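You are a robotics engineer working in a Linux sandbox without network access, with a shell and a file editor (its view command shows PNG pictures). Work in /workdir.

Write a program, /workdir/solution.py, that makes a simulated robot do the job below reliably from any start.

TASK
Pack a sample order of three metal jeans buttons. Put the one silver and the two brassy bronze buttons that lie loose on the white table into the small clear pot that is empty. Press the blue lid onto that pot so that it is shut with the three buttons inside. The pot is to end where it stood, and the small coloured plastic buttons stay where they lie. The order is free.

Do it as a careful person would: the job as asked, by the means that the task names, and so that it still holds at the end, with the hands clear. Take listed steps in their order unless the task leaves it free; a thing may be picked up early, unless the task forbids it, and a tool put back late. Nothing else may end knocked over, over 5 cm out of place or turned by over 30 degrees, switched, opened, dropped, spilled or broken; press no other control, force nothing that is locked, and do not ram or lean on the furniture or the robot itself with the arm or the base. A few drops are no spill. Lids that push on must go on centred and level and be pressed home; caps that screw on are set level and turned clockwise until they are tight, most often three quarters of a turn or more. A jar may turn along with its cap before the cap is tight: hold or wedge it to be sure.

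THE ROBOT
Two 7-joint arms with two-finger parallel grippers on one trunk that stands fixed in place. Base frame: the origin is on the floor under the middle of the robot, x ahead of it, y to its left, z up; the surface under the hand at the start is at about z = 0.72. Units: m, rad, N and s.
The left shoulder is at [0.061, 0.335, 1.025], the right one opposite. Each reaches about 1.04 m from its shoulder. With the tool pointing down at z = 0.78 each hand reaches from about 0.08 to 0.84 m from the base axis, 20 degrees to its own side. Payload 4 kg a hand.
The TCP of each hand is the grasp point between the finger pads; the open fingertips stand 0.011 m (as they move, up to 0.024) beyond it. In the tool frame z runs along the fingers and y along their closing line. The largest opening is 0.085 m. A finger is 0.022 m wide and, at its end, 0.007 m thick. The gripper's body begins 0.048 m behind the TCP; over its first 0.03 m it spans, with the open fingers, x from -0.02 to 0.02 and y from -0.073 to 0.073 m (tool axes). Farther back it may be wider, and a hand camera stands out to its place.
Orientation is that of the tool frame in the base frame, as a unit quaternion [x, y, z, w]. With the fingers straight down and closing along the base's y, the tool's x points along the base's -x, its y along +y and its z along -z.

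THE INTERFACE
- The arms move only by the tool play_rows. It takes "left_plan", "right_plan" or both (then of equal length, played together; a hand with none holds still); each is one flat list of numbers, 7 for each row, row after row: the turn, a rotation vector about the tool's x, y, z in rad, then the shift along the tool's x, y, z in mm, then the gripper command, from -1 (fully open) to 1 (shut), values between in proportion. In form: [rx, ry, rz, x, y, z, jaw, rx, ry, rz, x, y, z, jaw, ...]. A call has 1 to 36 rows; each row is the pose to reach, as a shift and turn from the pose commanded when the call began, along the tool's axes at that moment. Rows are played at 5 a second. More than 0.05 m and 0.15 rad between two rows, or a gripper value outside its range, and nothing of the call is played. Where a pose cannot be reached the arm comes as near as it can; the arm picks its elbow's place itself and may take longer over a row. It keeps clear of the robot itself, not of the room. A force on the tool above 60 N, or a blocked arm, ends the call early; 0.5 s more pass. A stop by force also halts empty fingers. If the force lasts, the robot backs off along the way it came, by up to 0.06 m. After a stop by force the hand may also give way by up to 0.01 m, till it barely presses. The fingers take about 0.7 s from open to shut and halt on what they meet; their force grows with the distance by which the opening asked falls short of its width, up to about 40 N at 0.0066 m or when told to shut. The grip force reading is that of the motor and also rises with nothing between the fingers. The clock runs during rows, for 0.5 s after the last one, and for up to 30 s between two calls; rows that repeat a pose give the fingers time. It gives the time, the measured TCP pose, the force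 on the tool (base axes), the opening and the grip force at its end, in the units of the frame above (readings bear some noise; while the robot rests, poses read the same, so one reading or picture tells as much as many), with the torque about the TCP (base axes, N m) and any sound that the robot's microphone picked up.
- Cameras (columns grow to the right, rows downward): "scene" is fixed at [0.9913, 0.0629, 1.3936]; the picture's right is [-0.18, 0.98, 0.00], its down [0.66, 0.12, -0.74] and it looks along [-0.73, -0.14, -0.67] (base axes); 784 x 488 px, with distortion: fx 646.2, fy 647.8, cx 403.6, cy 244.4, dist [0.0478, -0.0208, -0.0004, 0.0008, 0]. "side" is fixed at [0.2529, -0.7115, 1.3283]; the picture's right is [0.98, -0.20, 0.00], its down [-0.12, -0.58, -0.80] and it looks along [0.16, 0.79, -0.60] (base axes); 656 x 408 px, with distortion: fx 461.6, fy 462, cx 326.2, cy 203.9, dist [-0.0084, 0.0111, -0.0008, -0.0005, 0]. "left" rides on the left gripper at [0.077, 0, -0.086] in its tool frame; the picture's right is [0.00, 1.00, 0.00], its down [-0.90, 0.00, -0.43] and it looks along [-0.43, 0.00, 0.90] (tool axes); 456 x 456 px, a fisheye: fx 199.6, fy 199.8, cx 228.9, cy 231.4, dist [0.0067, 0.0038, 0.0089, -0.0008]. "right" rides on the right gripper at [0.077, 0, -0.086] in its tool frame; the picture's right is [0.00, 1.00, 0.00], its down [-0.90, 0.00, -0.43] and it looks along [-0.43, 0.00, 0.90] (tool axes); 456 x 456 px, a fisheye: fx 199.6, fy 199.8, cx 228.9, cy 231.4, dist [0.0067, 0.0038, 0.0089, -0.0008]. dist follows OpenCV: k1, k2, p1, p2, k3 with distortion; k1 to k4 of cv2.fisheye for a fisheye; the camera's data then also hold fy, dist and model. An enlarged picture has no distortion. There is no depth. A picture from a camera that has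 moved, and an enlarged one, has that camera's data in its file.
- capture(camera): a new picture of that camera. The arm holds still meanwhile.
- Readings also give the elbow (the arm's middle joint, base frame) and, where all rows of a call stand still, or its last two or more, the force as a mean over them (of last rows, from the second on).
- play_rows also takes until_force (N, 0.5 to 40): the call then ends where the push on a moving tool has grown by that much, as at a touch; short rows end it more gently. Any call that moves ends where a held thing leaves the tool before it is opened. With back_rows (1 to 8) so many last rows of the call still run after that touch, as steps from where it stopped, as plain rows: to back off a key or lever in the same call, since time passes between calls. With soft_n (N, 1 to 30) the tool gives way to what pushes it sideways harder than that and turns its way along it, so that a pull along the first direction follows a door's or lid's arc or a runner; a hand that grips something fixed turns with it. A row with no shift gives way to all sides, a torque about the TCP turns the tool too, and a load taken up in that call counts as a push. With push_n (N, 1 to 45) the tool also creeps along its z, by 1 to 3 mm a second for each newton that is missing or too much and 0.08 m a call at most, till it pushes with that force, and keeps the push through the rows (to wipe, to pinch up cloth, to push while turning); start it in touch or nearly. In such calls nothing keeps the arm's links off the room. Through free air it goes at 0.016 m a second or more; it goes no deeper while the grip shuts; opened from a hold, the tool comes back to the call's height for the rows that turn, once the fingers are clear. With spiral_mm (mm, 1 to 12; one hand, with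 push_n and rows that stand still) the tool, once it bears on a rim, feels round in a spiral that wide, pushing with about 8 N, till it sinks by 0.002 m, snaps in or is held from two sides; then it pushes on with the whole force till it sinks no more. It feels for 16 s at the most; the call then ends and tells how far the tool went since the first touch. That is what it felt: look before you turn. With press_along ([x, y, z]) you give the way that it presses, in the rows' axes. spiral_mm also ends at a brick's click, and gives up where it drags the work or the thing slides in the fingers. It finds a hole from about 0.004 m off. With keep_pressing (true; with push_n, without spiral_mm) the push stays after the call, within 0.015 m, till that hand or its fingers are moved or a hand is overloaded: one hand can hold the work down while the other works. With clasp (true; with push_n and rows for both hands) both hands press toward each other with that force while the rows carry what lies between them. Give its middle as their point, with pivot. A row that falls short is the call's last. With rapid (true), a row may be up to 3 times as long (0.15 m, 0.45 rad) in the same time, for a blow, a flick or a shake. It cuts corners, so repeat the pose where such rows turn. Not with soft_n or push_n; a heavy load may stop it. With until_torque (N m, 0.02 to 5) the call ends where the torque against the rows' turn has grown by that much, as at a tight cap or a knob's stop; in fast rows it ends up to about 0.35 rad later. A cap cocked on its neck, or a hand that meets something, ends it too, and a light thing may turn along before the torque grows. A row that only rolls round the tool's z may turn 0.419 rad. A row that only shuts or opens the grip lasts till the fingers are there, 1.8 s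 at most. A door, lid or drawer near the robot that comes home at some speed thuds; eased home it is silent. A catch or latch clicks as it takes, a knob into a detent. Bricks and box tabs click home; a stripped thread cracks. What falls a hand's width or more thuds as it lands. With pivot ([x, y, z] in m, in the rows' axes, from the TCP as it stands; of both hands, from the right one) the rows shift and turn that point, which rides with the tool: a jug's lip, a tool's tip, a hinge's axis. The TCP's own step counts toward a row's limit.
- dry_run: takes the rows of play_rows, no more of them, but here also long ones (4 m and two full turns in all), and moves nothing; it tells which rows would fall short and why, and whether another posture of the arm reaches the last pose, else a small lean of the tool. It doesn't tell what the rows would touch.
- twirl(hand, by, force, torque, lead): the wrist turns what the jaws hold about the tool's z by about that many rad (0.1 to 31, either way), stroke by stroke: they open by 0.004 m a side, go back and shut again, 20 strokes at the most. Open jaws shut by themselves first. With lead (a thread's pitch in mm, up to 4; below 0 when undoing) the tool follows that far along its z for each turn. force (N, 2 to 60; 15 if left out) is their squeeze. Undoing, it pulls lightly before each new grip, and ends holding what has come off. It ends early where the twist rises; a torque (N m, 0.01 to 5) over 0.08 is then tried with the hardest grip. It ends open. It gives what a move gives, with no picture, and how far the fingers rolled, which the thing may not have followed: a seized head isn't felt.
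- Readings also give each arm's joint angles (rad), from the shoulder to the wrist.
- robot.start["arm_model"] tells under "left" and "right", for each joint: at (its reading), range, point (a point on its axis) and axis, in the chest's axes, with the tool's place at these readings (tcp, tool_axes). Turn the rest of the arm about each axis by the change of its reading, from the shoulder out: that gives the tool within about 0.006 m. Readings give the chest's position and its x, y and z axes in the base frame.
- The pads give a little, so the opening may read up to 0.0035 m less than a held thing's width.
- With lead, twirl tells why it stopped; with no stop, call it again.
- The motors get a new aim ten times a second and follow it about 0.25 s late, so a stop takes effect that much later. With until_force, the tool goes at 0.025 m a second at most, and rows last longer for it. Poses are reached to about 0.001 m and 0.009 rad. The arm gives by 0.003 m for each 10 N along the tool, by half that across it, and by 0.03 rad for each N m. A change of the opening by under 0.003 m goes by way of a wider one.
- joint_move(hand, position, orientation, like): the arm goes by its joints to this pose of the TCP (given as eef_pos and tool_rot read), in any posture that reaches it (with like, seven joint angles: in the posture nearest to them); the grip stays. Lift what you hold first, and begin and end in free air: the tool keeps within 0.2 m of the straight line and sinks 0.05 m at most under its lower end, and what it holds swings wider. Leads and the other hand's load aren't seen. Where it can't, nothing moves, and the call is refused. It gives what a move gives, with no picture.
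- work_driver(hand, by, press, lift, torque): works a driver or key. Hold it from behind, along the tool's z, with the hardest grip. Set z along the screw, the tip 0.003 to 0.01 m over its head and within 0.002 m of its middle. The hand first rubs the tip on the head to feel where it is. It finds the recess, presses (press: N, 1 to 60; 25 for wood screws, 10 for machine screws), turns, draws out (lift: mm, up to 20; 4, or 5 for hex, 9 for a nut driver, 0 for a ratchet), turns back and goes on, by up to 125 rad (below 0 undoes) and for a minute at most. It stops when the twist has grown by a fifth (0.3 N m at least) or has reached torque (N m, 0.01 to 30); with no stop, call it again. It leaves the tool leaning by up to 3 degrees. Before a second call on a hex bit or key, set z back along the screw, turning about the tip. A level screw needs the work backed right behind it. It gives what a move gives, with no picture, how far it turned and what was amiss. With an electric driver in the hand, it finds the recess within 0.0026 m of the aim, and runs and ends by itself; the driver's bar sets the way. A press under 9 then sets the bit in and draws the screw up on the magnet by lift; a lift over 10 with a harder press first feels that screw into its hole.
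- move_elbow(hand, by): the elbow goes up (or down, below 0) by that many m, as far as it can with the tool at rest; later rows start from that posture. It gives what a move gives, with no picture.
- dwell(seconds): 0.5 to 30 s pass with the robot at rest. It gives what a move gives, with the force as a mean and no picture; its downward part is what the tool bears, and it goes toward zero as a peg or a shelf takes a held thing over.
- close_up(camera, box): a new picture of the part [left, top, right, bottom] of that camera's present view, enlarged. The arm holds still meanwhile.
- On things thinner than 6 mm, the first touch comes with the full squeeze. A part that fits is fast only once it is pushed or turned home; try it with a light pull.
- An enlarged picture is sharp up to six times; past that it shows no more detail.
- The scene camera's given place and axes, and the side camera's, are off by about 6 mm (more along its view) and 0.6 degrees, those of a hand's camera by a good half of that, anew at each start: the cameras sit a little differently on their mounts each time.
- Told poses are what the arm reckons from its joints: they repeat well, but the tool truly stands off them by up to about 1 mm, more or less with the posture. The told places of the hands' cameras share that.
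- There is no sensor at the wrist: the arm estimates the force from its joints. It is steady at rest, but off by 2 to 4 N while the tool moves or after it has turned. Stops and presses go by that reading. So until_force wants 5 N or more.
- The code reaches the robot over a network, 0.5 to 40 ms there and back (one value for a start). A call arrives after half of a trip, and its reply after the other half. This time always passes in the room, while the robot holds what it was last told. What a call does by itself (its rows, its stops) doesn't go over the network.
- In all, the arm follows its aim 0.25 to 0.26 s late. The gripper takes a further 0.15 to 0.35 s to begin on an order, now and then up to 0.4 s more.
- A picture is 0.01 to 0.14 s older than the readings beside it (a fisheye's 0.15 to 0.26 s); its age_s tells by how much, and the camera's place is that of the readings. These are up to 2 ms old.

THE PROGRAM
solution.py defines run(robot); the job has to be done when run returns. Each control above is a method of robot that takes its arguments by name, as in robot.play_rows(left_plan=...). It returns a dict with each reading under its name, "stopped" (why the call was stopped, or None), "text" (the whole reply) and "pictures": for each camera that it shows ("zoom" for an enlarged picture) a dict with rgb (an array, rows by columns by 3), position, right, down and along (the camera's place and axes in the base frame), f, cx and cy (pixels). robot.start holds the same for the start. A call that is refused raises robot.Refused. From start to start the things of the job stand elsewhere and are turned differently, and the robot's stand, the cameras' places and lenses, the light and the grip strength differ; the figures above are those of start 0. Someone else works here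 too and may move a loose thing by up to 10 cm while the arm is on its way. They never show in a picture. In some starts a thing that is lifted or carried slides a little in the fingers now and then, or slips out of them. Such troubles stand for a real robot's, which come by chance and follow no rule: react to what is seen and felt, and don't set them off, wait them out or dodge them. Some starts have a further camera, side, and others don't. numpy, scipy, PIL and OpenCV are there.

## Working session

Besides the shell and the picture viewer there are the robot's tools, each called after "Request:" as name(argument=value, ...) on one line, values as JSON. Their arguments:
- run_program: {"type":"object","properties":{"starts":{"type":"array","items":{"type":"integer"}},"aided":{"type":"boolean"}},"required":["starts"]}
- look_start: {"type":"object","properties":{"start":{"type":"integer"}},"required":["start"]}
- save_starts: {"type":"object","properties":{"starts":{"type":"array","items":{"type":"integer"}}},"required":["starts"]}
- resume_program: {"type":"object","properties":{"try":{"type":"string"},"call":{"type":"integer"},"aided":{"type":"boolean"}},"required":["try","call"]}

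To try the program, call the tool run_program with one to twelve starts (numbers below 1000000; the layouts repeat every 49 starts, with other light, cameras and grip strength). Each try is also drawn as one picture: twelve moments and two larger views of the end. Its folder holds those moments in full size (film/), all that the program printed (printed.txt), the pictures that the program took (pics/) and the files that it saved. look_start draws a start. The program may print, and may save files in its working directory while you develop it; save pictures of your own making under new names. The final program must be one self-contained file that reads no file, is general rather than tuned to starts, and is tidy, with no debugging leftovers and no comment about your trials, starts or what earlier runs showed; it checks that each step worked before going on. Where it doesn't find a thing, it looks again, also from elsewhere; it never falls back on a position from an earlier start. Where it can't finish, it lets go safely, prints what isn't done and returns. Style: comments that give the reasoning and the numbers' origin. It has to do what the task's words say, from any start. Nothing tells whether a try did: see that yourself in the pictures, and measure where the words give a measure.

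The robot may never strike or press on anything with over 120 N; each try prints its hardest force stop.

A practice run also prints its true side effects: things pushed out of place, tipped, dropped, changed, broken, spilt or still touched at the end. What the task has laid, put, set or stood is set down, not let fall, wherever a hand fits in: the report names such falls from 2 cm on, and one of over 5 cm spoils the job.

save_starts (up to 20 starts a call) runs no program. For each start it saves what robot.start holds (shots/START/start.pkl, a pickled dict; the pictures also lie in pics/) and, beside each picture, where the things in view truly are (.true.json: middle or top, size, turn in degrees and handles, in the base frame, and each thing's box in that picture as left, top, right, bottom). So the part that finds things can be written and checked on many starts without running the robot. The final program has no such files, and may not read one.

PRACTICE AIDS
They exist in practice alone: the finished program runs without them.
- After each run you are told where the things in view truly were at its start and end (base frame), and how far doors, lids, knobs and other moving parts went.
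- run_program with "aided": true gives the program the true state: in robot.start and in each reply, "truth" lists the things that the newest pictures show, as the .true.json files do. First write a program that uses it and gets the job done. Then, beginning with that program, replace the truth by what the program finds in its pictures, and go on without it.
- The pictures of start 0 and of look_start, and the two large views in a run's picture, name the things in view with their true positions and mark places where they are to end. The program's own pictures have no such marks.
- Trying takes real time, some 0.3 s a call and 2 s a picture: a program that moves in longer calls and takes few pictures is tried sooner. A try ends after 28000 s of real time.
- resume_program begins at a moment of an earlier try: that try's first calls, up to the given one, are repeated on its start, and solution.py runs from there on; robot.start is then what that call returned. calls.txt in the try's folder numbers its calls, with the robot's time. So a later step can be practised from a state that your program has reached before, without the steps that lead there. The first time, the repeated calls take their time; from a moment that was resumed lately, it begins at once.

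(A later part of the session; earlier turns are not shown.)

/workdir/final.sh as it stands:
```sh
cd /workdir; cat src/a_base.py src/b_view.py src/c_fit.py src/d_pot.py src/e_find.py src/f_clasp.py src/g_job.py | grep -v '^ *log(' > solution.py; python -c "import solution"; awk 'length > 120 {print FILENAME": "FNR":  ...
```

```bash
cd /workdir && cat src/b_view.py src/c_fit.py src/d_pot.py; sed -n 125,250p src/e_find.py
```

```text
# ---------------------------------------------------------------- pictures
def pixels(camera, local):
    """The pixel positions of points given in the camera's axes, by OpenCV's lens models."""
    x, y, z = np.moveaxis(local, -1, 0)
    if camera.get("model") == "fisheye":
        r = np.hypot(x, y) + 1e-12
        theta = np.arctan2(r, z)
        scale = theta * np.polyval(np.r_[np.asarray(camera["dist"])[::-1], 1.0], theta ** 2) / r
        x, y = x * scale, y * scale
    else:
        z = np.maximum(z, 1e-4)
        x, y = x / z, y / z
        if camera.get("dist") is not None:
            k1, k2, p1, p2, k3 = camera["dist"]
            r2 = np.minimum(x * x + y * y, 1.5)     # the polynomial holds only inside the picture
            k = 1 + r2 * (k1 + r2 * (k2 + r2 * k3))
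            x, y = x * k + 2 * p1 * x * y + p2 * (r2 + 2 * x * x), y * k + p1 * (r2 + 2 * y * y) + 2 * p2 * x * y
    return np.stack([camera["cx"] + camera["f"] * x, camera["cy"] + camera.get("fy", camera["f"]) * y], -1)


class View:
    """A picture with its camera. `fix` is the camera's mounting error: a turn and a shift in its own axes."""

    def __init__(self, picture, fix=None):
        self.rgb = np.asarray(picture["rgb"])[:, :, :3].astype(np.float32)
        self.data = picture
        self.fix = np.zeros(6) if fix is None else fix

    def frame(self, fix=None):
        """The camera's true place and axes."""
        fix = self.fix if fix is None else fix
        axes = np.column_stack([self.data[k] for k in ("right", "down", "along")])
        return self.data["position"] + axes @ fix[3:], axes @ Rot.from_rotvec(fix[:3]).as_matrix()

    def project(self, points, fix=None):
        position, axes = self.frame(fix)
        return pixels(self.data, (np.asarray(points) - position) @ axes)

    def sample(self, uv, image=None):
        """The colours, or the values of an image made from them, at pixel positions; NaN outside the picture."""
        image = self.rgb if image is None else image
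        grid = uv.reshape(-1, uv.shape[-2], 2).astype(np.float32)
        values = cv2.remap(image, grid[..., 0], grid[..., 1], cv2.INTER_LINEAR,
                           borderMode=cv2.BORDER_CONSTANT, borderValue=(np.nan,) * 4)
        return values.reshape(uv.shape[:-1] + image.shape[2:])


def viewpoint(hand, target, distance, yaw=0.0, lean=(0.0, 0.0)):
    """A pose whose camera sees the target from that distance, in the part of the picture that the fingers leave free.

    The optical axis is 25 degrees off the tool's z; a ray 13 degrees off it passes well above the fingertips."""
    R = Rot.from_rotvec([*lean, 0.0]) * turn(yaw) * FORWARD
    ray = np.array([-np.sin(np.radians(13)), 0.0, np.cos(np.radians(13))])
    return leaned(hand, Pose(target - R.apply(CAMERA + distance * ray), R), target)


class Eyes:
    """Takes pictures."""

    def __init__(self, arms):
        self.arms = arms
        self.fix = {h: np.zeros(6) for h in SIDE}

    def view(self, hand, picture):
        # Placed by the tool's reading, so that what the camera finds and where the fingers go err alike.
        tool = self.arms.measured(hand)
        return View({**picture, "position": tool.p + tool.R.apply(CAMERA)}, self.fix[hand])

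    def wide(self, hand):
        return self.view(hand, self.arms.robot.capture(camera=hand)["pictures"][hand])

    def fixed(self):
        """New pictures from the cameras in the room."""
        names = [name for name in self.arms.robot.start["pictures"] if name not in SIDE]
        return [View(self.arms.robot.capture(camera=name)["pictures"][name]) for name in names]

    def close(self, hand, centre, radius):
        """An enlarged picture of the level disc of that radius around the centre."""
        lens, tool = self.arms.robot.start["pictures"][hand], self.arms.measured(hand)
        angles = np.linspace(0, 2 * np.pi, 24)
        ring = centre + radius * np.column_stack([np.cos(angles), np.sin(angles), 0 * angles])
        uv = pixels(lens, (tool.R.inv().apply(ring - tool.p) - CAMERA) @ CAMERA_AXES)
        size = np.array(np.shape(lens["rgb"])[1::-1])
        # The outer eighth of a fisheye's picture would take up most of an undistorted crop.
        low = np.clip(uv.min(0), 0.12 * size, 0.8 * size)
        high = np.clip(uv.max(0), low + 24, 0.88 * size)
        reply = self.arms.robot.close_up(camera=hand, box=[int(v) for v in (*low, *high)])
        return self.view(hand, reply["pictures"]["zoom"])

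    def look_from(self, hand, pose, centre, radius):
        # Two rows at rest: the arm follows 0.25 s late, and the picture is up to 0.26 s old.
        self.arms.travel(hand, pose, hold=2)
        return self.close(hand, centre, radius)


# ---------------------------------------------------------------- fitting outlines
def outline(half, radius, spacing=0.002):
    """Points around a level rounded square, and the outward normals there."""
    flat = half - radius
    along = np.linspace(-flat, flat, int(2 * flat / spacing) + 1)
    angles = np.linspace(0, np.pi / 2, int(radius * np.pi / 2 / spacing) + 2)[1:-1]
    normals = np.concatenate([np.ones(len(along)), np.exp(1j * angles)])
    points = np.concatenate([half + 1j * along, flat * (1 + 1j) + radius * np.exp(1j * angles)])
    around = [np.concatenate([v * 1j ** k for k in range(4)]) for v in (points, normals)]
    return [np.column_stack([v.real, v.imag, np.zeros(len(v))]) for v in around]


def place(pose, points):
    return pose.p + points @ pose.R.as_matrix().T


def across(view, pose, points, normals, offsets, image=None):
    """The picture along each point's normal: an array of points by offsets (by colours)."""
    return view.sample(view.project(place(pose, points[:, None] + normals[:, None] * offsets[:, None])), image)


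def marks(view, pose, points, normals, found):
    """Edges found at these offsets from model points, as (points, pixels, normals in the picture, count tried)."""
    good, count = np.isfinite(found), len(found)
    points, normals = points[good], normals[good]
    edge = points + normals * found[good, None]
    uv = view.project(place(pose, edge))
    tangent = view.project(place(pose, edge + 1e-4 * np.cross(EZ, normals))) - uv
    tangent /= np.linalg.norm(tangent, axis=1, keepdims=True)
    # Scaled so that a miss comes out in metres at the thing's distance.
    scale = np.linalg.norm(pose.p - view.frame()[0]) / view.data["f"]
    return points, uv, tangent[:, ::-1] * [scale, -scale], count


class Unknown:
    """Six numbers (a turn, then a shift) that a fit may change, and how far each is expected to stray."""

    def __init__(self, turns, shifts):
        self.sigma = np.maximum(np.r_[np.broadcast_to(turns, 3), np.broadcast_to(shifts, 3)], 1e-7)
        self.x = np.zeros(6)


def standing():
    """The freedom of a thing that stands level on the table, from a rough sighting."""
    return Unknown([0, 0, 0.3], [0.03, 0.03, 0])


def arm_error():
    """The tool truly stands off its told pose by up to 1 mm, differently in each posture."""
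    return Unknown(0.0015, 0.0005)


def moved(pose, x):
    return chain(pose, Pose(x[3:], Rot.from_rotvec(x[:3])))


class Sight:
    """A thing in a picture. `find` picks its edges; it lies at `guess`, moved by `shift`; the camera has `errors`."""

    def __init__(self, view, find, guess, shift, errors=()):
        self.view, self.find, self.guess, self.shift, self.errors = view, find, guess, shift, errors
        self.support = 0.0                  # the share of the outline that lies on an edge, after the fit

    @property
    def pose(self):
        return moved(self.guess, self.shift.x)

    def corrected(self):
        view = copy.copy(self.view)
        view.fix = view.fix + sum(e.x for e in self.errors)
        return view

    def misses(self, points, uv, normals):
        """How far the model's points are off their edges, and how that changes with the shift and with the errors."""
        view, tiny = self.corrected(), 1e-5
        poses = [(moved(self.guess, self.shift.x + d[:6]), view.fix + d[6:]) for d in np.eye(13, 12, -1) * tiny]
        miss, *nudged = [((view.project(place(pose, points), fix) - uv) * normals).sum(1) for pose, fix in poses]
        return miss, (np.array(nudged) - miss).T / tiny


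def fit(sights, reaches):
    """Gauss-Newton on all the unknowns, till the outlines lie on the edges picked within each reach in turn."""
    unknowns = list({id(u): u for s in sights for u in (s.shift, *s.errors)}.values())
    columns = {id(u): slice(6 * k, 6 * k + 6) for k, u in enumerate(unknowns)}
    prior = np.concatenate([u.sigma for u in unknowns]) ** -2.0
    for reach in reaches:
        edges = [s.find(s.corrected(), s.pose, reach) for s in sights]
        for tolerance in np.maximum(reach * np.array([0.6, 0.3, 0.15, 0.15]), 0.00025):
            matrix, vector = np.diag(prior), -prior * np.concatenate([u.x for u in unknowns])
            for s, (points, uv, normals, count) in zip(sights, edges):
                miss, slopes = s.misses(points, uv, normals)
                jacobian = np.zeros((len(miss), len(prior)))
                jacobian[:, columns[id(s.shift)]] = slopes[:, :6]
                for error in s.errors:
                    jacobian[:, columns[id(error)]] = slopes[:, 6:]
                # An edge point is good to 0.15 mm, but about ten neighbours err together. Outliers fade out.
                weights = (1 + (miss / tolerance) ** 2) ** -2 / 0.0005 ** 2
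                matrix += jacobian.T @ (jacobian * weights[:, None])
                vector -= jacobian.T @ (miss * weights)
                s.support = np.sum(abs(miss) < 4 * 0.00015) / count
            for u, step in zip(unknowns, np.linalg.solve(matrix, vector).reshape(-1, 6)):
                u.x += step


# ---------------------------------------------------------------- the lid
LID_HALF, LID_HEIGHT = 0.05, 0.0094
LID_EDGE = outline(LID_HALF, 0.021)
# Its side, as inset and height: upright, with a 3 mm rounding at the top.
LID_PROFILE = np.array([[0, 0], [0, 0.0064], [0.001, 0.0081], [0.003, LID_HEIGHT]])


def other_hue(red, green, blue):
    """Where a blue is too greenish: blue less green is 0.58 of blue less red on the lid, and 0.5 on the cloth."""
    return ndimage.gaussian_filter(blue - green - 0.54 * (blue - red), 1.5) < 0


def blueness(view):
    """Blue less red, with the table's white taken as neutral: shadows on the table then leave it at zero."""
    red, green, blue = np.moveaxis(view.rgb, -1, 0)
    pale = (abs(blue - red) < 0.2 * green) & (green > 0.6 * np.percentile(green, 90))
    if pale.any():
        red, green = (c * np.median(blue[pale] / c[pale]) for c in (red, green))
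    cloth = ndimage.binary_opening(other_hue(red, green, blue) & (blue - red > 10), iterations=3)
    return np.where(cloth, 0, blue - red).astype(np.float32)


def lid_edges(view, pose, reach):
    """The lid's silhouette: the outermost place along each normal where the blue ends."""
    points, normals = LID_EDGE
    eye = pose.R.inv().apply(view.frame()[0] - pose.p)
    # The silhouette is made by that point of the side's profile which the camera sees farthest out.
    out = ((eye - points) * normals).sum(1)
    inset, height = LID_PROFILE[np.argmin((LID_PROFILE[:, 0] + out[:, None]) / (eye[2] - LID_PROFILE[:, 1]), 1)].T
    points = points - normals * inset[:, None] + EZ * height[:, None]
    offsets = np.linspace(-reach - 0.002, reach, 61)
    blue = across(view, pose, points, normals, offsets, blueness(view))
    # A third of the top's blue, as the side that makes the edge is darker than the top; 12 is above the grain.
    level = np.maximum(np.max(blue, 1, keepdims=True) / 3, 12.0)
    ends = (blue[:, :-1] >= level) & (blue[:, 1:] < level)
    k = np.argmin(np.where(ends, abs(offsets[:-1]), np.inf), 1)
    rows = np.arange(len(k))
    a, b = blue[rows, k], blue[rows, k + 1]
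    with np.errstate(all="ignore"):
        found = offsets[k] + (offsets[1] - offsets[0]) * (a - level[:, 0]) / (a - b)
    return marks(view, pose, points, normals, np.where(ends.any(1), found, np.nan))


# ---------------------------------------------------------------- the pot
POT_HALF, POT_CORNER, RIM_WIDTH = 0.047, 0.018, 0.0026
RIM = TABLE + 0.045
POT_FLOOR = TABLE + 0.003
POT_EDGE = outline(0.045, 0.0165)           # the middle of the rim's flat top; a pot's pose is that of its rim


def rim_edges(view, pose, reach):
    """The middle of the rim's flat top: a band, mostly lighter and warmer than the clear wall beside it."""
    points, normals = POT_EDGE
    step = 0.0001
    count, half = int(reach / step), round(RIM_WIDTH / 2 / step)
    offsets = np.arange(-count - half, count + half + 1) * step
    red, green, blue = np.moveaxis(np.log(across(view, pose, points, normals, offsets) + 8), -1, 0)
    tone = green + 1.5 * (red - green)      # in logs, so that shade changes nothing
    slope = ndimage.gaussian_filter(tone, (0.7, 3), order=(0, 1), mode=("wrap", "nearest")) / step
    slope = np.tanh(slope / 60)             # 6 % in a millimetre: a dark thing's edge counts no more than the rim's
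    rise, fall = slope[:, :-2 * half], -slope[:, 2 * half:]
    # Against a brightly lit table the band is the darker one; that counts half.
    score = ndimage.gaussian_filter1d(np.maximum(rise, -rise / 2) + np.maximum(fall, -fall / 2), 2, 0, mode="wrap")
    k = np.argmax(np.nan_to_num(score), 1)
    under_lid = ndimage.binary_dilation((blue - red > 0.5).any(1), iterations=2)
    good = (score[np.arange(len(k)), k] > 0.15) & (k > 0) & (k < 2 * count) & ~under_lid
    return marks(view, pose, points, normals, np.where(good, (k - count) * step, np.nan))


def clearance(pot, points):
    """The least distance of the points from the pot, taken as a solid block."""
    local = pot.R.inv().apply(points - pot.p)
    beside = np.linalg.norm(np.maximum(abs(local[:, :2]) - (POT_HALF - POT_CORNER), 0), axis=1) - POT_CORNER
    return np.maximum(beside, local[:, 2]).min()


def inside(pot, point):
    """Whether a button there is in the pot. The wall slopes: its foot is 0.011 m inside the rim."""
    return clearance(pot, point[None]) < -0.011


def hand_points(pose, opening=0.0):
    """Points on the outside of the fingers and of their linkage, whose knuckles begin 0.046 m behind the tips."""
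    # Half the width, half the span when shut, and the way back from the tips.
    shape = [(0.011, 0.004, 0.0), (0.011, 0.012, 0.012), (0.014, 0.013, 0.036), (0.02, 0.026, 0.046),
             (0.02, 0.031, 0.049), (0.02, 0.047, 0.068), (0.02, 0.064, 0.09)]
    return place(pose, np.array([(a * x, b * (y + opening / 2), TIP - back)
                                 for x, y, back in shape for a in (-1, 0, 1) for b in (-1, 1)]))
    for angle in angles:
        points, normals = (turn(angle).apply(v) for v in POT_EDGE)
        rims.append((np.rint(points[:, :2] / cell).astype(int), normals[:, 0] + 1j * normals[:, 1]))
    scores = [match(field, *rim) for rim in rims]
    best, which = np.max(scores, 0), np.argmax(scores, 0)
    found = []
    for i, j in np.argwhere((best == ndimage.maximum_filter(best, int(0.015 / cell))) & (best > 0.1)):
        cells, normals = rims[which[i, j]]
        agree = (ndimage.map_coordinates(field, (cells + [i, j]).T, order=0) / normals ** 2).real
        # The weaker half of its eight stretches: two creases that cross make a corner, but no rim.
        score = np.sort([part.mean() for part in np.array_split(agree, 8)])[:4].mean()
        if score > 0.1:
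            found.append((score, Pose(grid[i, j].copy(), turn(angles[which[i, j]]))))
    return found


def button_candidates(view, grid):
    """Small things that lie alone on the table, as (weight, pose); a weight of 1 leaves no doubt."""
    cell = cell_size(grid)
    tone, tint = relative(from_above(view, grid))
    mask, around = spots(tone, cell)
    found = []
    for cells in blobs(mask):
        middle, radius = cv2.minEnclosingCircle(cells.astype(np.float32))
        # From half a button's radius to twice that, since highlights take away and shadows add.
        if not 0.005 < radius * cell < 0.019 or len(cells) < 0.25 * np.pi * radius ** 2:
            continue
        tones, tints = (on_ring(image, middle, radius + 0.005 / cell) for image in (tone, abs(tint)))
        free = np.mean((tones > around[tuple(cells[0])] - 0.25) & (tints < 0.1))
        if free <= 0.55:
            continue
        # Less free table around it: a button at the table's edge, but more often the corner of something big.
        weight = 1.0 if free > 0.8 else 0.3
        # Plastic is strongly coloured, and print is smaller than a button: they go to the end of the queue.
        if metal(tint[tuple(cells.T)], 0.08) is None:
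            weight *= 0.1
        if len(cells) * cell ** 2 < 0.00014:
            weight *= 0.4
        found.append((weight, Pose(on_table(grid, middle), turn(0))))
    return found


def vote(candidates, radius):
    """Merges the (weight, pose) candidates of several views; the best supported come first."""
    groups = []
    for weight, pose in sorted(candidates, key=lambda c: -c[0]):
        group = next((g for g in groups if apart(g[1].p, pose.p) < radius), None)
        if group:
            group[0] += weight
        else:
            groups.append([weight, pose])
    return sorted(groups, key=lambda g: -g[0])


def best_near(candidates, point, within):
    """The pose of the weightiest (weight, pose) candidate that lies near the point, or None."""
    near = [c for c in candidates if apart(c[1].p, point) < within]
    return max(near, key=lambda c: c[0])[1] if near else None


def flat_buttons(grid, tone, tint):
    """Those that lie flat show a circle: 17 mm across in bronze, 20 mm in silver.

    The plastic buttons are 13 and 14 mm across, and the bronze ones in the sorting pots 20 mm."""
    cell = cell_size(grid)
    field = ndimage.gaussian_filter(edge_field(ndimage.gaussian_filter(np.nan_to_num(tone), 0.7), 0.03), 0.5)
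    ring = np.exp(2j * np.pi * np.arange(120) / 120)
    radii = np.arange(0.006, 0.0112, 0.0004)
    scores = np.array([match(field, np.rint(np.column_stack([ring.real, ring.imag]) * r / cell).astype(int), ring)
                       for r in radii])
    best, found = scores.max(0), []
    for i, j in np.argwhere((best == ndimage.maximum_filter(best, int(0.016 / cell))) & (best > 0.7)):
        kind = metal(tint[np.linalg.norm(grid - grid[i, j], axis=-1) < 0.006])
        radius = radii[np.argmax(scores[:, i, j])]
        if kind and radius > 0.0076:
            kind = "big bronze" if kind == "bronze" and radius > 0.0094 else kind
            found.append(Button(on_table(grid, (i, j)), kind, False))
    return found


def tipped_buttons(grid, tone, tint, step, known):
    """One that fell may lie on its side. It is then a patch of sharp edges, with the table around it.

    An edge counts from this `step` in tone between cells. The `known` buttons are left out."""
    cell = cell_size(grid)
    sharp = ndimage.gaussian_gradient_magnitude(np.nan_to_num(tone), 1.0)
    mask = ndimage.binary_fill_holes(ndimage.binary_closing(sharp > step, iterations=4))
    for button in known:
        mask &= np.linalg.norm(grid - button.p, axis=-1) > 0.012
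    found = []
    for cells in blobs(ndimage.binary_opening(mask, iterations=5)):
        weights = np.clip(sharp[tuple(cells.T)], 1e-6, 0.2) ** 2
        centre = np.average(cells, 0, weights)
        core = cells[np.argsort(np.linalg.norm(cells - centre, axis=1))[:int(np.pi * (0.005 / cell) ** 2)]]
        kind = metal(tint[tuple(core.T)])
        # As wide as ever one way and 11 mm the other; the rim of a hard shadow adds up to 11 mm.
        short, long = np.sort(cv2.minAreaRect(cells.astype(np.float32))[1]) * cell
        sized = 0.015 < long < 0.031 and short > 0.009
        # A crease has no sharp edges to speak of, and glare no dark parts.
        solid = weights.mean() > 0.05 ** 2 and np.mean(tone[tuple(cells.T)] < -0.2) > 0.2
        if kind and sized and solid and np.mean(on_ring(tone, centre, 0.015 / cell) > -0.6) > 0.7:
            found.append(Button(on_table(grid, centre), kind, True))
    return found


def buttons_in(view, middle, half):
    """The jeans buttons that a close view shows around a place, the nearest first."""
    grid = ground(middle[:2], half + 0.018, 0.0004, TABLE + 0.002)      # at the height of a cap's edge
    tone, tint = relative(from_above(view, grid))
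    found = flat_buttons(grid, tone, tint)
    for step in (0.06, 0.03):               # the first leaves out most shadows, the second still finds pale silver
        found += tipped_buttons(grid, tone, tint, step, found)
    return sorted([b for b in found if abs(b.p - middle)[:2].max() < half], key=lambda b: apart(b.p, middle))


def floor_is_bare(view, pot):
    """Whether nothing dark or coloured, of half a small button's size or more, lies in the pot."""
    cell = 0.001
    grid = ground(pot.p[:2], 0.06, cell, TABLE + 0.004)
    tone, tint = relative(from_above(view, grid))
    floor = abs(pot.R.inv().apply(grid.reshape(-1, 3) - pot.p)[:, :2]).max(1).reshape(tone.shape) < 0.034
    odd = ndimage.binary_opening((spots(tone, cell)[0] | (abs(tint) > 0.3)) & floor, iterations=2)
    return odd.sum() * cell ** 2 < 0.00007
```

```bash
cd /workdir && sh final.sh > /dev/null; grep -c 'MODES\|_run' solution.py; cp solution.py final_041.py; md5sum solution.py
```

```text
1
609ffec7e87ad99ee4ab911f736a20b0  solution.py
```

Request:
run_program(starts=[30,31,32,33,34,35,36,37,38,39,40,41])

```text
start 30: the program ran to its end; ended at 278 s after 196 calls; force stops 0; side effects: none; picture: runs/041_start30/film.png
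truly, at the start (base frame, m): 20 mm jeans button middle [0.469, -0.373, 0.724], turned 47.0 degrees; stock pot middle [0.578, -0.175, 0.742], turned -98.0 degrees; 17 mm bronze jeans button middle [0.317, -0.05, 0.724], turned -50.0 degrees; 17 mm bronze jeans button middle [0.375, -0.234, 0.724], turned 47.0 degrees; pot lid middle [0.57, 0.2, 0.725], turned 90.0 degrees; marker cap middle [0.715, 0.11, 0.73], turned 80.0 degrees; folded cloth middle [0.638, -0.488, 0.722], its own corners [[0.762, -0.606, 0.721], [0.762, -0.363, 0.721], [0.696, -0.362, 0.722], [0.687, -0.614, 0.721]], 61% lying open; packing slip middle [0.72, 0.195, 0.72], its own corners [[0.757, 0.143, 0.72], [0.757, 0.247, 0.72], [0.683, 0.247, 0.72], [0.683, 0.143, 0.72]], 100% lying open
truly, at the end (base frame, m): 20 mm jeans button middle [0.579, -0.175, 0.727], turned 54.0 degrees; stock pot middle [0.579, -0.174, 0.742], turned -97.0 degrees; 17 mm bronze jeans button middle [0.556, -0.171, 0.727], turned -66.0 degrees; 17 mm bronze jeans button middle [0.601, -0.177, 0.727], turned 54.0 degrees; big tub lid middle [0.355, -0.7, 0.725], turned 90.0 degrees; folded cloth middle [0.638, -0.488, 0.722], its own corners [[0.762, -0.606, 0.721], [0.762, -0.363, 0.721], [0.696, -0.362, 0.722], [0.687, -0.614, 0.721]], 61% lying open; pot lid middle [0.579, -0.174, 0.764], turned 83.0 degrees
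Done: the three buttons are in the pot, the lid has snapped shut, and the pot is 1 mm from where it stood.

start 31: the program ran to its end; ended at 318 s after 208 calls; force stops 0; side effects: none; picture: runs/041_start31/film.png
truly, at the start (base frame, m): 20 mm jeans button middle [0.309, -0.42, 0.724], turned -141.0 degrees; stock pot middle [0.481, 0.005, 0.742], turned -76.0 degrees; 17 mm bronze jeans button middle [0.395, 0.002, 0.724], turned 100.0 degrees; 17 mm bronze jeans button middle [0.274, -0.279, 0.724], turned -32.0 degrees; 13 mm shank button middle [0.7, -0.21, 0.723], turned 140.0 degrees; pot lid middle [0.52, 0.15, 0.725], turned 90.0 degrees; folded cloth middle [0.587, -0.538, 0.722], its own corners [[0.712, -0.656, 0.721], [0.712, -0.413, 0.721], [0.646, -0.412, 0.722], [0.636, -0.664, 0.721]], 61% lying open; marker cap middle [0.665, 0.06, 0.73], turned 80.0 degrees; packing slip middle [0.67, 0.145, 0.72], its own corners [[0.707, 0.093, 0.72], [0.707, 0.197, 0.72], [0.633, 0.197, 0.72], [0.633, 0.093, 0.72]], 100% lying open; 14 mm shank button middle [0.736, -0.556, 0.727], turned -129.0 degrees; 17 mm jeans button middle [0.73, -0.57, 0.73], turned 29.0 degrees; 20 mm bronze jeans button middle [0.757, -0.565, 0.728], turned -31.0 degrees; 20 mm copper jeans button middle [0.742, -0.587, 0.733], turned -21.0 degrees; marker pen middle [0.714, 0.053, 0.729], turned 80.0 degrees; 17 mm jeans button middle [0.752, -0.578, 0.729], turned -68.0 degrees; digital scale middle [0.865, -0.2, 0.729], turned 86.0 degrees
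truly, at the end (base frame, m): 20 mm jeans button middle [0.501, 0.011, 0.727], turned -105.0 degrees; stock pot middle [0.479, 0.005, 0.742], turned -77.0 degrees; 17 mm bronze jeans button middle [0.474, 0.028, 0.727], turned 43.0 degrees; 17 mm bronze jeans button middle [0.485, -0.015, 0.727], turned -109.0 degrees; folded cloth middle [0.587, -0.538, 0.722], its own corners [[0.712, -0.656, 0.721], [0.712, -0.413, 0.721], [0.646, -0.412, 0.722], [0.636, -0.664, 0.721]], 61% lying open; big tub lid middle [0.305, -0.75, 0.725], turned 90.0 degrees
Done: the three buttons are in the pot, the lid has snapped shut, and the pot is 1 mm from where it stood.

start 32: the program ran to its end; ended at 361 s after 240 calls; force stops 0; side effects: none; picture: runs/041_start32/film.png
truly, at the start (base frame, m): 20 mm jeans button middle [0.541, 0.097, 0.724], turned -56.0 degrees; stock pot middle [0.77, -0.203, 0.742], turned 89.0 degrees; 17 mm bronze jeans button middle [0.554, 0.181, 0.724], turned 116.0 degrees; 17 mm bronze jeans button middle [0.407, -0.069, 0.724], turned 37.0 degrees; pot lid middle [0.67, 0.2, 0.725], turned 90.0 degrees; packing slip middle [0.82, 0.195, 0.72], its own corners [[0.857, 0.143, 0.72], [0.857, 0.247, 0.72], [0.783, 0.247, 0.72], [0.783, 0.143, 0.72]], 100% lying open; marker cap middle [0.815, 0.11, 0.73], turned 80.0 degrees
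truly, at the end (base frame, m): 20 mm jeans button middle [0.759, -0.193, 0.728], turned 72.0 degrees; stock pot middle [0.77, -0.204, 0.742], turned 93.0 degrees; 17 mm bronze jeans button middle [0.793, -0.202, 0.727], turned 63.0 degrees; 17 mm bronze jeans button middle [0.776, -0.204, 0.727], turned 64.0 degrees; big tub lid middle [0.455, -0.7, 0.725], turned 90.0 degrees
Setback: stopped in row 3 (right hand): the held thing left the tool; the commanded pose is now the measured one
Setback: stopped in row 10 (right hand): the held thing left the tool; the commanded pose is now the measured one
Done: the three buttons are in the pot, the lid has snapped shut, and the pot is 1 mm from where it stood.

start 33: the program ran to its end; ended at 286 s after 197 calls; force stops 0; side effects: none; picture: runs/041_start33/film.png
truly, at the start (base frame, m): 20 mm jeans button middle [0.248, -0.171, 0.724], turned -165.0 degrees; stock pot middle [0.583, -0.292, 0.742], turned 60.0 degrees; 17 mm bronze jeans button middle [0.367, -0.354, 0.724], turned 89.0 degrees; 17 mm bronze jeans button middle [0.275, -0.089, 0.724], turned 81.0 degrees; folded cloth middle [0.587, -0.588, 0.722], its own corners [[0.712, -0.706, 0.721], [0.712, -0.463, 0.721], [0.646, -0.462, 0.722], [0.636, -0.714, 0.721]], 61% lying open; marker cap middle [0.665, 0.01, 0.73], turned 80.0 degrees; pot lid middle [0.52, 0.1, 0.725], turned 90.0 degrees; marker pen middle [0.714, 0.003, 0.729], turned 80.0 degrees; packing slip middle [0.67, 0.095, 0.72], its own corners [[0.707, 0.043, 0.72], [0.707, 0.147, 0.72], [0.633, 0.147, 0.72], [0.633, 0.043, 0.72]], 100% lying open; 14 mm shank button middle [0.725, -0.637, 0.73], turned -76.0 degrees; 17 mm jeans button middle [0.73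, -0.62, 0.73], turned 29.0 degrees; 14 mm shank button middle [0.736, -0.606, 0.727], turned -129.0 degrees; 17 mm jeans button middle [0.752, -0.628, 0.729], turned -68.0 degrees; 20 mm bronze jeans button middle [0.757, -0.615, 0.728], turned -31.0 degrees; big tub lid middle [0.305, -0.8, 0.725], turned 90.0 degrees; 20 mm bronze jeans button middle [0.787, -0.064, 0.727], turned -98.0 degrees
truly, at the end (base frame, m): 20 mm jeans button middle [0.562, -0.279, 0.727], turned 149.0 degrees; stock pot middle [0.581, -0.291, 0.742], turned 60.0 degrees; 17 mm bronze jeans button middle [0.579, -0.29, 0.727], turned 59.0 degrees; 17 mm bronze jeans button middle [0.6, -0.302, 0.727], turned 50.0 degrees; pot lid middle [0.581, -0.291, 0.764], turned 60.0 degrees; folded cloth middle [0.587, -0.588, 0.722], its own corners [[0.712, -0.706, 0.721], [0.712, -0.463, 0.721], [0.646, -0.462, 0.722], [0.636, -0.714, 0.721]], 61% lying open; big tub lid middle [0.305, -0.8, 0.725], turned 90.0 degrees
Done: the three buttons are in the pot, the lid has snapped shut, and the pot is 2 mm from where it stood.

start 34: the program ran to its end; ended at 292 s after 196 calls; force stops 0; side effects: none; picture: runs/041_start34/film.png
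truly, at the start (base frame, m): 20 mm jeans button middle [0.434, 0.104, 0.724], turned -22.0 degrees; stock pot middle [0.578, -0.078, 0.742], turned -54.0 degrees; 17 mm bronze jeans button middle [0.37, 0.149, 0.724], turned -29.0 degrees; 17 mm bronze jeans button middle [0.34, -0.233, 0.724], turned 31.0 degrees; pot lid middle [0.62, 0.25, 0.725], turned 90.0 degrees; folded cloth middle [0.688, -0.438, 0.722], its own corners [[0.812, -0.556, 0.721], [0.812, -0.313, 0.721], [0.746, -0.312, 0.722], [0.737, -0.564, 0.721]], 61% lying open
truly, at the end (base frame, m): 20 mm jeans button middle [0.564, -0.058, 0.727], turned -75.0 degrees; stock pot middle [0.578, -0.076, 0.742], turned -54.0 degrees; 17 mm bronze jeans button middle [0.591, -0.093, 0.727], turned -83.0 degrees; 17 mm bronze jeans button middle [0.597, -0.064, 0.727], turned 67.0 degrees; big tub lid middle [0.405, -0.65, 0.725], turned 90.0 degrees; folded cloth middle [0.688, -0.438, 0.722], its own corners [[0.812, -0.556, 0.721], [0.812, -0.313, 0.721], [0.746, -0.312, 0.722], [0.737, -0.564, 0.721]], 61% lying open
Done: the three buttons are in the pot, the lid has snapped shut, and the pot is 1 mm from where it stood.

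start 35: the program ran to its end; ended at 321 s after 220 calls; force stops 0; side effects: none; picture: runs/041_start35/film.png
truly, at the start (base frame, m): 20 mm jeans button middle [0.447, -0.27, 0.724], turned -124.0 degrees; stock pot middle [0.614, -0.171, 0.742], turned -65.0 degrees; 17 mm bronze jeans button middle [0.423, 0.191, 0.724], turned 101.0 degrees; 17 mm bronze jeans button middle [0.325, -0.009, 0.724], turned -78.0 degrees; pot lid middle [0.52, 0.2, 0.725], turned 90.0 degrees; folded cloth middle [0.588, -0.488, 0.722], its own corners [[0.712, -0.606, 0.721], [0.712, -0.363, 0.721], [0.646, -0.362, 0.722], [0.637, -0.614, 0.721]], 61% lying open; marker cap middle [0.665, 0.11, 0.73], turned 80.0 degrees; packing slip middle [0.67, 0.195, 0.72], its own corners [[0.707, 0.143, 0.72], [0.707, 0.247, 0.72], [0.633, 0.247, 0.72], [0.633, 0.143, 0.72]], 100% lying open; marker pen middle [0.714, 0.103, 0.729], turned 80.0 degrees; 20 mm copper jeans button middle [0.743, -0.537, 0.733], turned -21.0 degrees; 20 mm bronze jeans button middle [0.757, -0.514, 0.728], turned -31.0 degrees; big button tub middle [0.786, -0.53, 0.764], turned 89.0 degrees; 17 mm jeans button middle [0.783, -0.513, 0.728], turned -23.0 degrees; 13 mm shank button middle [0.7, -0.16, 0.723], turned 140.0 degrees; 20 mm bronze jeans button middle [0.787, 0.036, 0.727], turned -98.0 degrees; 20 mm copper jeans button middle [0.781, -0.562, 0.738], turned 91.0 degrees
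truly, at the end (base frame, m): 20 mm jeans button middle [0.593, -0.18, 0.727], turned -96.0 degrees; stock pot middle [0.614, -0.17, 0.742], turned -64.0 degrees; 17 mm bronze jeans button middle [0.612, -0.171, 0.727], turned 127.0 degrees; 17 mm bronze jeans button middle [0.633, -0.16, 0.727], turned -51.0 degrees; folded cloth middle [0.588, -0.488, 0.722], its own corners [[0.712, -0.606, 0.721], [0.712, -0.363, 0.721], [0.646, -0.362, 0.722], [0.637, -0.614, 0.721]], 61% lying open; big tub lid middle [0.305, -0.7, 0.725], turned 90.0 degrees; pot lid middle [0.614, -0.17, 0.764], turned 116.0 degrees
Done: the three buttons are in the pot, the lid has snapped shut, and the pot is 2 mm from where it stood.

start 36: the program ran to its end; ended at 322 s after 212 calls; force stops 0; side effects: none; picture: runs/041_start36/film.png
truly, at the start (base frame, m): 20 mm jeans button middle [0.303, -0.197, 0.724], turned -156.0 degrees; stock pot middle [0.483, 0.018, 0.742], turned -23.0 degrees; 17 mm bronze jeans button middle [0.258, -0.229, 0.724], turned 4.0 degrees; 17 mm bronze jeans button middle [0.364, -0.3, 0.724], turned -4.0 degrees; pot lid middle [0.52, 0.15, 0.725], turned 90.0 degrees; packing slip middle [0.67, 0.145, 0.72], its own corners [[0.707, 0.093, 0.72], [0.707, 0.197, 0.72], [0.633, 0.197, 0.72], [0.633, 0.093, 0.72]], 100% lying open; marker cap middle [0.665, 0.06, 0.73], turned 80.0 degrees; marker pen middle [0.714, 0.053, 0.729], turned 80.0 degrees; ink pad middle [0.8, 0.145, 0.728], turned 90.0 degrees; 20 mm bronze jeans button middle [0.787, -0.014, 0.727], turned -98.0 degrees; sorting pot middle [0.805, -0.025, 0.742], turned 84.0 degrees; 13 mm shank button middle [0.7, -0.21, 0.723], turned 140.0 degrees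; folded cloth middle [0.588, -0.538, 0.722], its own corners [[0.712, -0.656, 0.721], [0.712, -0.413, 0.721], [0.646, -0.412, 0.722], [0.637, -0.664, 0.721]], 61% lying open
truly, at the end (base frame, m): 20 mm jeans button middle [0.473, -0.002, 0.727], turned -90.0 degrees; stock pot middle [0.481, 0.018, 0.742], turned -24.0 degrees; 17 mm bronze jeans button middle [0.49, 0.038, 0.727], turned 64.0 degrees; folded cloth middle [0.588, -0.538, 0.722], its own corners [[0.712, -0.656, 0.721], [0.712, -0.413, 0.721], [0.646, -0.412, 0.722], [0.637, -0.664, 0.721]], 61% lying open; big tub lid middle [0.305, -0.75, 0.725], turned 90.0 degrees
Done: the three buttons are in the pot, the lid has snapped shut, and the pot is 0 mm from where it stood.

start 37: the program ran to its end; ended at 323 s after 222 calls; force stops 0; side effects: none; picture: runs/041_start37/film.png
truly, at the start (base frame, m): 20 mm jeans button middle [0.347, -0.104, 0.724], turned -91.0 degrees; stock pot middle [0.488, -0.08, 0.742], turned -112.0 degrees; 17 mm bronze jeans button middle [0.337, -0.141, 0.724], turned -87.0 degrees; 17 mm bronze jeans button middle [0.312, -0.432, 0.724], turned -89.0 degrees; pot lid middle [0.52, 0.1, 0.725], turned 90.0 degrees; marker cap middle [0.665, 0.01, 0.73], turned 80.0 degrees; packing slip middle [0.67, 0.095, 0.72], its own corners [[0.707, 0.043, 0.72], [0.707, 0.147, 0.72], [0.633, 0.147, 0.72], [0.633, 0.043, 0.72]], 100% lying open; folded cloth middle [0.588, -0.588, 0.722], its own corners [[0.712, -0.706, 0.721], [0.712, -0.463, 0.721], [0.646, -0.462, 0.722], [0.637, -0.714, 0.721]], 61% lying open; marker pen middle [0.714, 0.003, 0.729], turned 80.0 degrees; 14 mm shank button middle [0.79, -0.404, 0.723], turned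 172.0 degrees; 20 mm bronze jeans button middle [0.787, -0.064, 0.727], turned -98.0 degrees
truly, at the end (base frame, m): 20 mm jeans button middle [0.481, -0.098, 0.727], turned -22.0 degrees; stock pot middle [0.488, -0.078, 0.742], turned -112.0 degrees; 17 mm bronze jeans button middle [0.496, -0.058, 0.727], turned -52.0 degrees; 17 mm bronze jeans button middle [0.489, -0.078, 0.727], turned 130.0 degrees; folded cloth middle [0.588, -0.588, 0.722], its own corners [[0.712, -0.706, 0.721], [0.712, -0.463, 0.721], [0.646, -0.462, 0.722], [0.637, -0.714, 0.721]], 61% lying open; pot lid middle [0.488, -0.078, 0.764], turned 68.0 degrees; big tub lid middle [0.305, -0.8, 0.725], turned 90.0 degrees
truly, parts that move: digital scale tare button slides from 0 (shut) to 2 (open) mm: -0 at the start, -0 to -0 on the way, -0 at the end
Setback: stopped in row 6 (right hand): the held thing left the tool; the commanded pose is now the measured one
Setback: stopped in row 3 (right hand): the held thing left the tool; the commanded pose is now the measured one
Done: the three buttons are in the pot, the lid has snapped shut, and the pot is 0 mm from where it stood.

start 38: the program ran to its end; ended at 333 s after 226 calls; force stops 0; side effects: none; picture: runs/041_start38/film.png
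truly, at the start (base frame, m): 20 mm jeans button middle [0.304, -0.069, 0.724], turned 150.0 degrees; stock pot middle [0.54, -0.287, 0.742], turned -128.0 degrees; 17 mm bronze jeans button middle [0.277, -0.119, 0.724], turned -31.0 degrees; 17 mm bronze jeans button middle [0.39, -0.311, 0.724], turned 140.0 degrees; folded cloth middle [0.587, -0.588, 0.722], its own corners [[0.712, -0.706, 0.721], [0.712, -0.463, 0.721], [0.646, -0.462, 0.722], [0.636, -0.714, 0.721]], 61% lying open; pot lid middle [0.52, 0.1, 0.725], turned 90.0 degrees; 14 mm shank button middle [0.725, -0.637, 0.73], turned -76.0 degrees; 17 mm jeans button middle [0.73, -0.62, 0.73], turned 29.0 degrees; 14 mm shank button middle [0.727, -0.654, 0.737], turned 13.0 degrees; 14 mm shank button middle [0.736, -0.606, 0.727], turned -129.0 degrees; 14 mm shank button middle [0.735, -0.671, 0.741], turned -64.0 degrees; 20 mm copper jeans button middle [0.742, -0.637, 0.733], turned -21.0 degrees; 14 mm shank button middle [0.732, -0.653, 0.731], turned -169.0 degrees; 17 mm jeans button middle [0.728, -0.663, 0.728], turned 179.0 degrees; 17 mm jeans button middle [0.737, -0.678, 0.737], turned -100.0 degrees; 14 mm shank button middle [0.727, -0.701, 0.743], turned -45.0 degrees
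truly, at the end (base frame, m): 20 mm jeans button middle [0.539, -0.287, 0.727], turned -91.0 degrees; stock pot middle [0.539, -0.287, 0.742], turned -124.0 degrees; 17 mm bronze jeans button middle [0.556, -0.299, 0.727], turned -65.0 degrees; 17 mm bronze jeans button middle [0.52, -0.275, 0.727], turned 105.0 degrees; pot lid middle [0.539, -0.287, 0.764], turned 56.0 degrees; folded cloth middle [0.587, -0.588, 0.722], its own corners [[0.712, -0.706, 0.721], [0.712, -0.463, 0.721], [0.646, -0.462, 0.722], [0.636, -0.714, 0.721]], 61% lying open; big tub lid middle [0.305, -0.8, 0.725], turned 90.0 degrees
Setback: stopped in row 3 (right hand): the held thing left the tool; the commanded pose is now the measured one
Done: the three buttons are in the pot, the lid has snapped shut, and the pot is 1 mm from where it stood.

start 39: the program ran to its end; ended at 303 s after 199 calls; force stops 0; side effects: none; picture: runs/041_start39/film.png
truly, at the start (base frame, m): 20 mm jeans button middle [0.236, -0.044, 0.724], turned -95.0 degrees; stock pot middle [0.579, 0.016, 0.742], turned 18.0 degrees; 17 mm bronze jeans button middle [0.314, 0.065, 0.724], turned -14.0 degrees; 17 mm bronze jeans button middle [0.257, -0.216, 0.724], turned 85.0 degrees; pot lid middle [0.52, 0.2, 0.725], turned 90.0 degrees; packing slip middle [0.67, 0.195, 0.72], its own corners [[0.707, 0.143, 0.72], [0.707, 0.247, 0.72], [0.633, 0.247, 0.72], [0.633, 0.143, 0.72]], 100% lying open; marker cap middle [0.665, 0.11, 0.73], turned 80.0 degrees; 13 mm shank button middle [0.7, -0.16, 0.723], turned 140.0 degrees; marker pen middle [0.714, 0.103, 0.729], turned 80.0 degrees; ink pad middle [0.8, 0.195, 0.728], turned 90.0 degrees; 20 mm bronze jeans button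 middle [0.787, 0.036, 0.727], turned -98.0 degrees; 14 mm shank button middle [0.79, -0.305, 0.723], turned 172.0 degrees; sorting pot middle [0.805, 0.025, 0.742], turned 84.0 degrees; 20 mm bronze jeans button middle [0.787, 0.014, 0.727], turned -150.0 degrees; folded cloth middle [0.587, -0.488, 0.722], its own corners [[0.712, -0.606, 0.721], [0.712, -0.363, 0.721], [0.646, -0.362, 0.722], [0.636, -0.614, 0.721]], 61% lying open; 20 mm bronze jeans button middle [0.805, 0.025, 0.727], turned 104.0 degrees
truly, at the end (base frame, m): 20 mm jeans button middle [0.598, 0.023, 0.727], turned -79.0 degrees; stock pot middle [0.577, 0.017, 0.742], turned 18.0 degrees; 17 mm bronze jeans button middle [0.584, -0.004, 0.727], turned -71.0 degrees; 17 mm bronze jeans button middle [0.57, 0.039, 0.727], turned 13.0 degrees; folded cloth middle [0.587, -0.488, 0.722], its own corners [[0.712, -0.606, 0.721], [0.712, -0.363, 0.721], [0.646, -0.362, 0.722], [0.636, -0.614, 0.721]], 61% lying open; big tub lid middle [0.305, -0.7, 0.725], turned 90.0 degrees
Done: the three buttons are in the pot, the lid has snapped shut, and the pot is 2 mm from where it stood.

start 40: the program ran to its end; ended at 307 s after 207 calls; force stops 0; side effects: none; picture: runs/041_start40/film.png
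truly, at the start (base frame, m): 20 mm jeans button middle [0.371, -0.117, 0.724], turned -152.0 degrees; stock pot middle [0.537, 0.01, 0.742], turned -147.0 degrees; 17 mm bronze jeans button middle [0.361, -0.067, 0.724], turned -161.0 degrees; 17 mm bronze jeans button middle [0.322, -0.106, 0.724], turned -165.0 degrees; pot lid middle [0.52, 0.15, 0.725], turned 90.0 degrees; 13 mm shank button middle [0.7, -0.21, 0.723], turned 140.0 degrees; packing slip middle [0.67, 0.145, 0.72], its own corners [[0.707, 0.093, 0.72], [0.707, 0.197, 0.72], [0.633, 0.197, 0.72], [0.633, 0.093, 0.72]], 100% lying open; marker cap middle [0.665, 0.06, 0.73], turned 80.0 degrees; marker pen middle [0.714, 0.053, 0.729], turned 80.0 degrees; 14 mm shank button middle [0.79, -0.355, 0.723], turned 172.0 degrees; folded cloth middle [0.587, -0.538, 0.722], its own corners [[0.712, -0.656, 0.721], [0.712, -0.413, 0.721], [0.646, -0.412, 0.722], [0.636, -0.664, 0.721]], 61% lying open; 20 mm bronze jeans button middle [0.787, -0.036, 0.727], turned -150.0 degrees; ink pad middle [0.8, 0.145, 0.728], turned 90.0 degrees; digital scale middle [0.865, -0.2, 0.729], turned 86.0 degrees; sorting pot middle [0.805, -0.025, 0.742], turned 84.0 degrees; 20 mm bronze jeans button middle [0.787, -0.014, 0.727], turned -98.0 degrees
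truly, at the end (base frame, m): 20 mm jeans button middle [0.536, 0.011, 0.727], turned -119.0 degrees; stock pot middle [0.536, 0.01, 0.742], turned -146.0 degrees; 17 mm bronze jeans button middle [0.516, -0.003, 0.727], turned -147.0 degrees; 17 mm bronze jeans button middle [0.553, 0.022, 0.727], turned -145.0 degrees; folded cloth middle [0.587, -0.538, 0.722], its own corners [[0.712, -0.656, 0.721], [0.712, -0.413, 0.721], [0.646, -0.412, 0.722], [0.636, -0.664, 0.721]], 61% lying open; big tub lid middle [0.305, -0.75, 0.725], turned 90.0 degrees
Done: the three buttons are in the pot, the lid has snapped shut, and the pot is 0 mm from where it stood.

start 41: the program ran to its end; ended at 292 s after 197 calls; force stops 0; side effects: none; picture: runs/041_start41/film.png
truly, at the start (base frame, m): 20 mm jeans button middle [0.215, -0.246, 0.724], turned 23.0 degrees; stock pot middle [0.552, -0.06, 0.742], turned 160.0 degrees; 17 mm bronze jeans button middle [0.321, -0.229, 0.724], turned -26.0 degrees; 17 mm bronze jeans button middle [0.373, -0.323, 0.724], turned 178.0 degrees; folded cloth middle [0.588, -0.538, 0.722], its own corners [[0.712, -0.656, 0.721], [0.712, -0.413, 0.721], [0.646, -0.412, 0.722], [0.637, -0.664, 0.721]], 61% lying open; pot lid middle [0.52, 0.15, 0.725], turned 90.0 degrees; 14 mm shank button middle [0.79, -0.354, 0.723], turned 172.0 degrees; marker cap middle [0.665, 0.06, 0.73], turned 80.0 degrees; big button tub middle [0.786, -0.58, 0.764], turned 89.0 degrees; packing slip middle [0.67, 0.145, 0.72], its own corners [[0.707, 0.093, 0.72], [0.707, 0.197, 0.72], [0.633, 0.197, 0.72], [0.633, 0.093, 0.72]], 100% lying open; marker pen middle [0.714, 0.053, 0.729], turned 80.0 degrees; 17 mm jeans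 button middle [0.825, -0.603, 0.738], turned 71.0 degrees
truly, at the end (base frame, m): 20 mm jeans button middle [0.571, -0.067, 0.727], turned 4.0 degrees; stock pot middle [0.55, -0.06, 0.742], turned 161.0 degrees; 17 mm bronze jeans button middle [0.557, -0.039, 0.727], turned 46.0 degrees; 17 mm bronze jeans button middle [0.543, -0.082, 0.727], turned -111.0 degrees; folded cloth middle [0.588, -0.538, 0.722], its own corners [[0.712, -0.656, 0.721], [0.712, -0.413, 0.721], [0.646, -0.412, 0.722], [0.637, -0.664, 0.721]], 61% lying open; big tub lid middle [0.305, -0.75, 0.725], turned 90.0 degrees
Done: the three buttons are in the pot, the lid has snapped shut, and the pot is 1 mm from where it stood.
```

```bash
cd /workdir; grep -n 'MODES\|_run' solution.py; md5sum solution.py runs/041_start30/solution.py; ls runs/041_start36/film; ls runs/041_start36/pics | tail -32 | grep png | tr '\n' ' '; cat mont.py
```

```text
178:        return "fall short" not in self.robot.dry_run(**self.rows(plans))["text"]
609ffec7e87ad99ee4ab911f736a20b0  solution.py
609ffec7e87ad99ee4ab911f736a20b0  runs/041_start30/solution.py
00_0s.png
01_23s.png
02_44s.png
03_71s.png
04_93s.png
05_108s.png
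06_132s.png
07_159s.png
08_188s.png
09_237s.png
10_280s.png
11_322s.png
194_zoom.png 197_zoom.png 198_zoom.png 199_zoom.png 200_zoom.png 204_zoom.png 205_zoom.png 206_zoom.png 207_zoom.png 211_zoom.png 212_zoom.png 221_left.png 223_zoom.png 226_zoom.png 230_zoom.png 233_zoom.png import sys,glob
from PIL import Image, ImageDraw
def mont(files,out,cols=3,w=520):
    ims=[Image.open(f).convert('RGB') for f in files]
    h=max(int(i.height*w/i.width) for i in ims)
    rows=(len(ims)+cols-1)//cols
    W=Image.new('RGB',(cols*w,rows*h))
    for k,(i,f) in enumerate(zip(ims,files)):
        i=i.resize((w,int(i.height*w/i.width)),Image.LANCZOS)
        ImageDraw.Draw(i).text((3,3),'/'.join(f.split('/')[-3::2]),fill=(255,0,0))
        W.paste(i,(k%cols*w,k//cols*h))
    W.save(out)
if __name__=='__main__':
    mont(sys.argv[4:],sys.argv[1],int(sys.argv[2]),int(sys.argv[3]))
```

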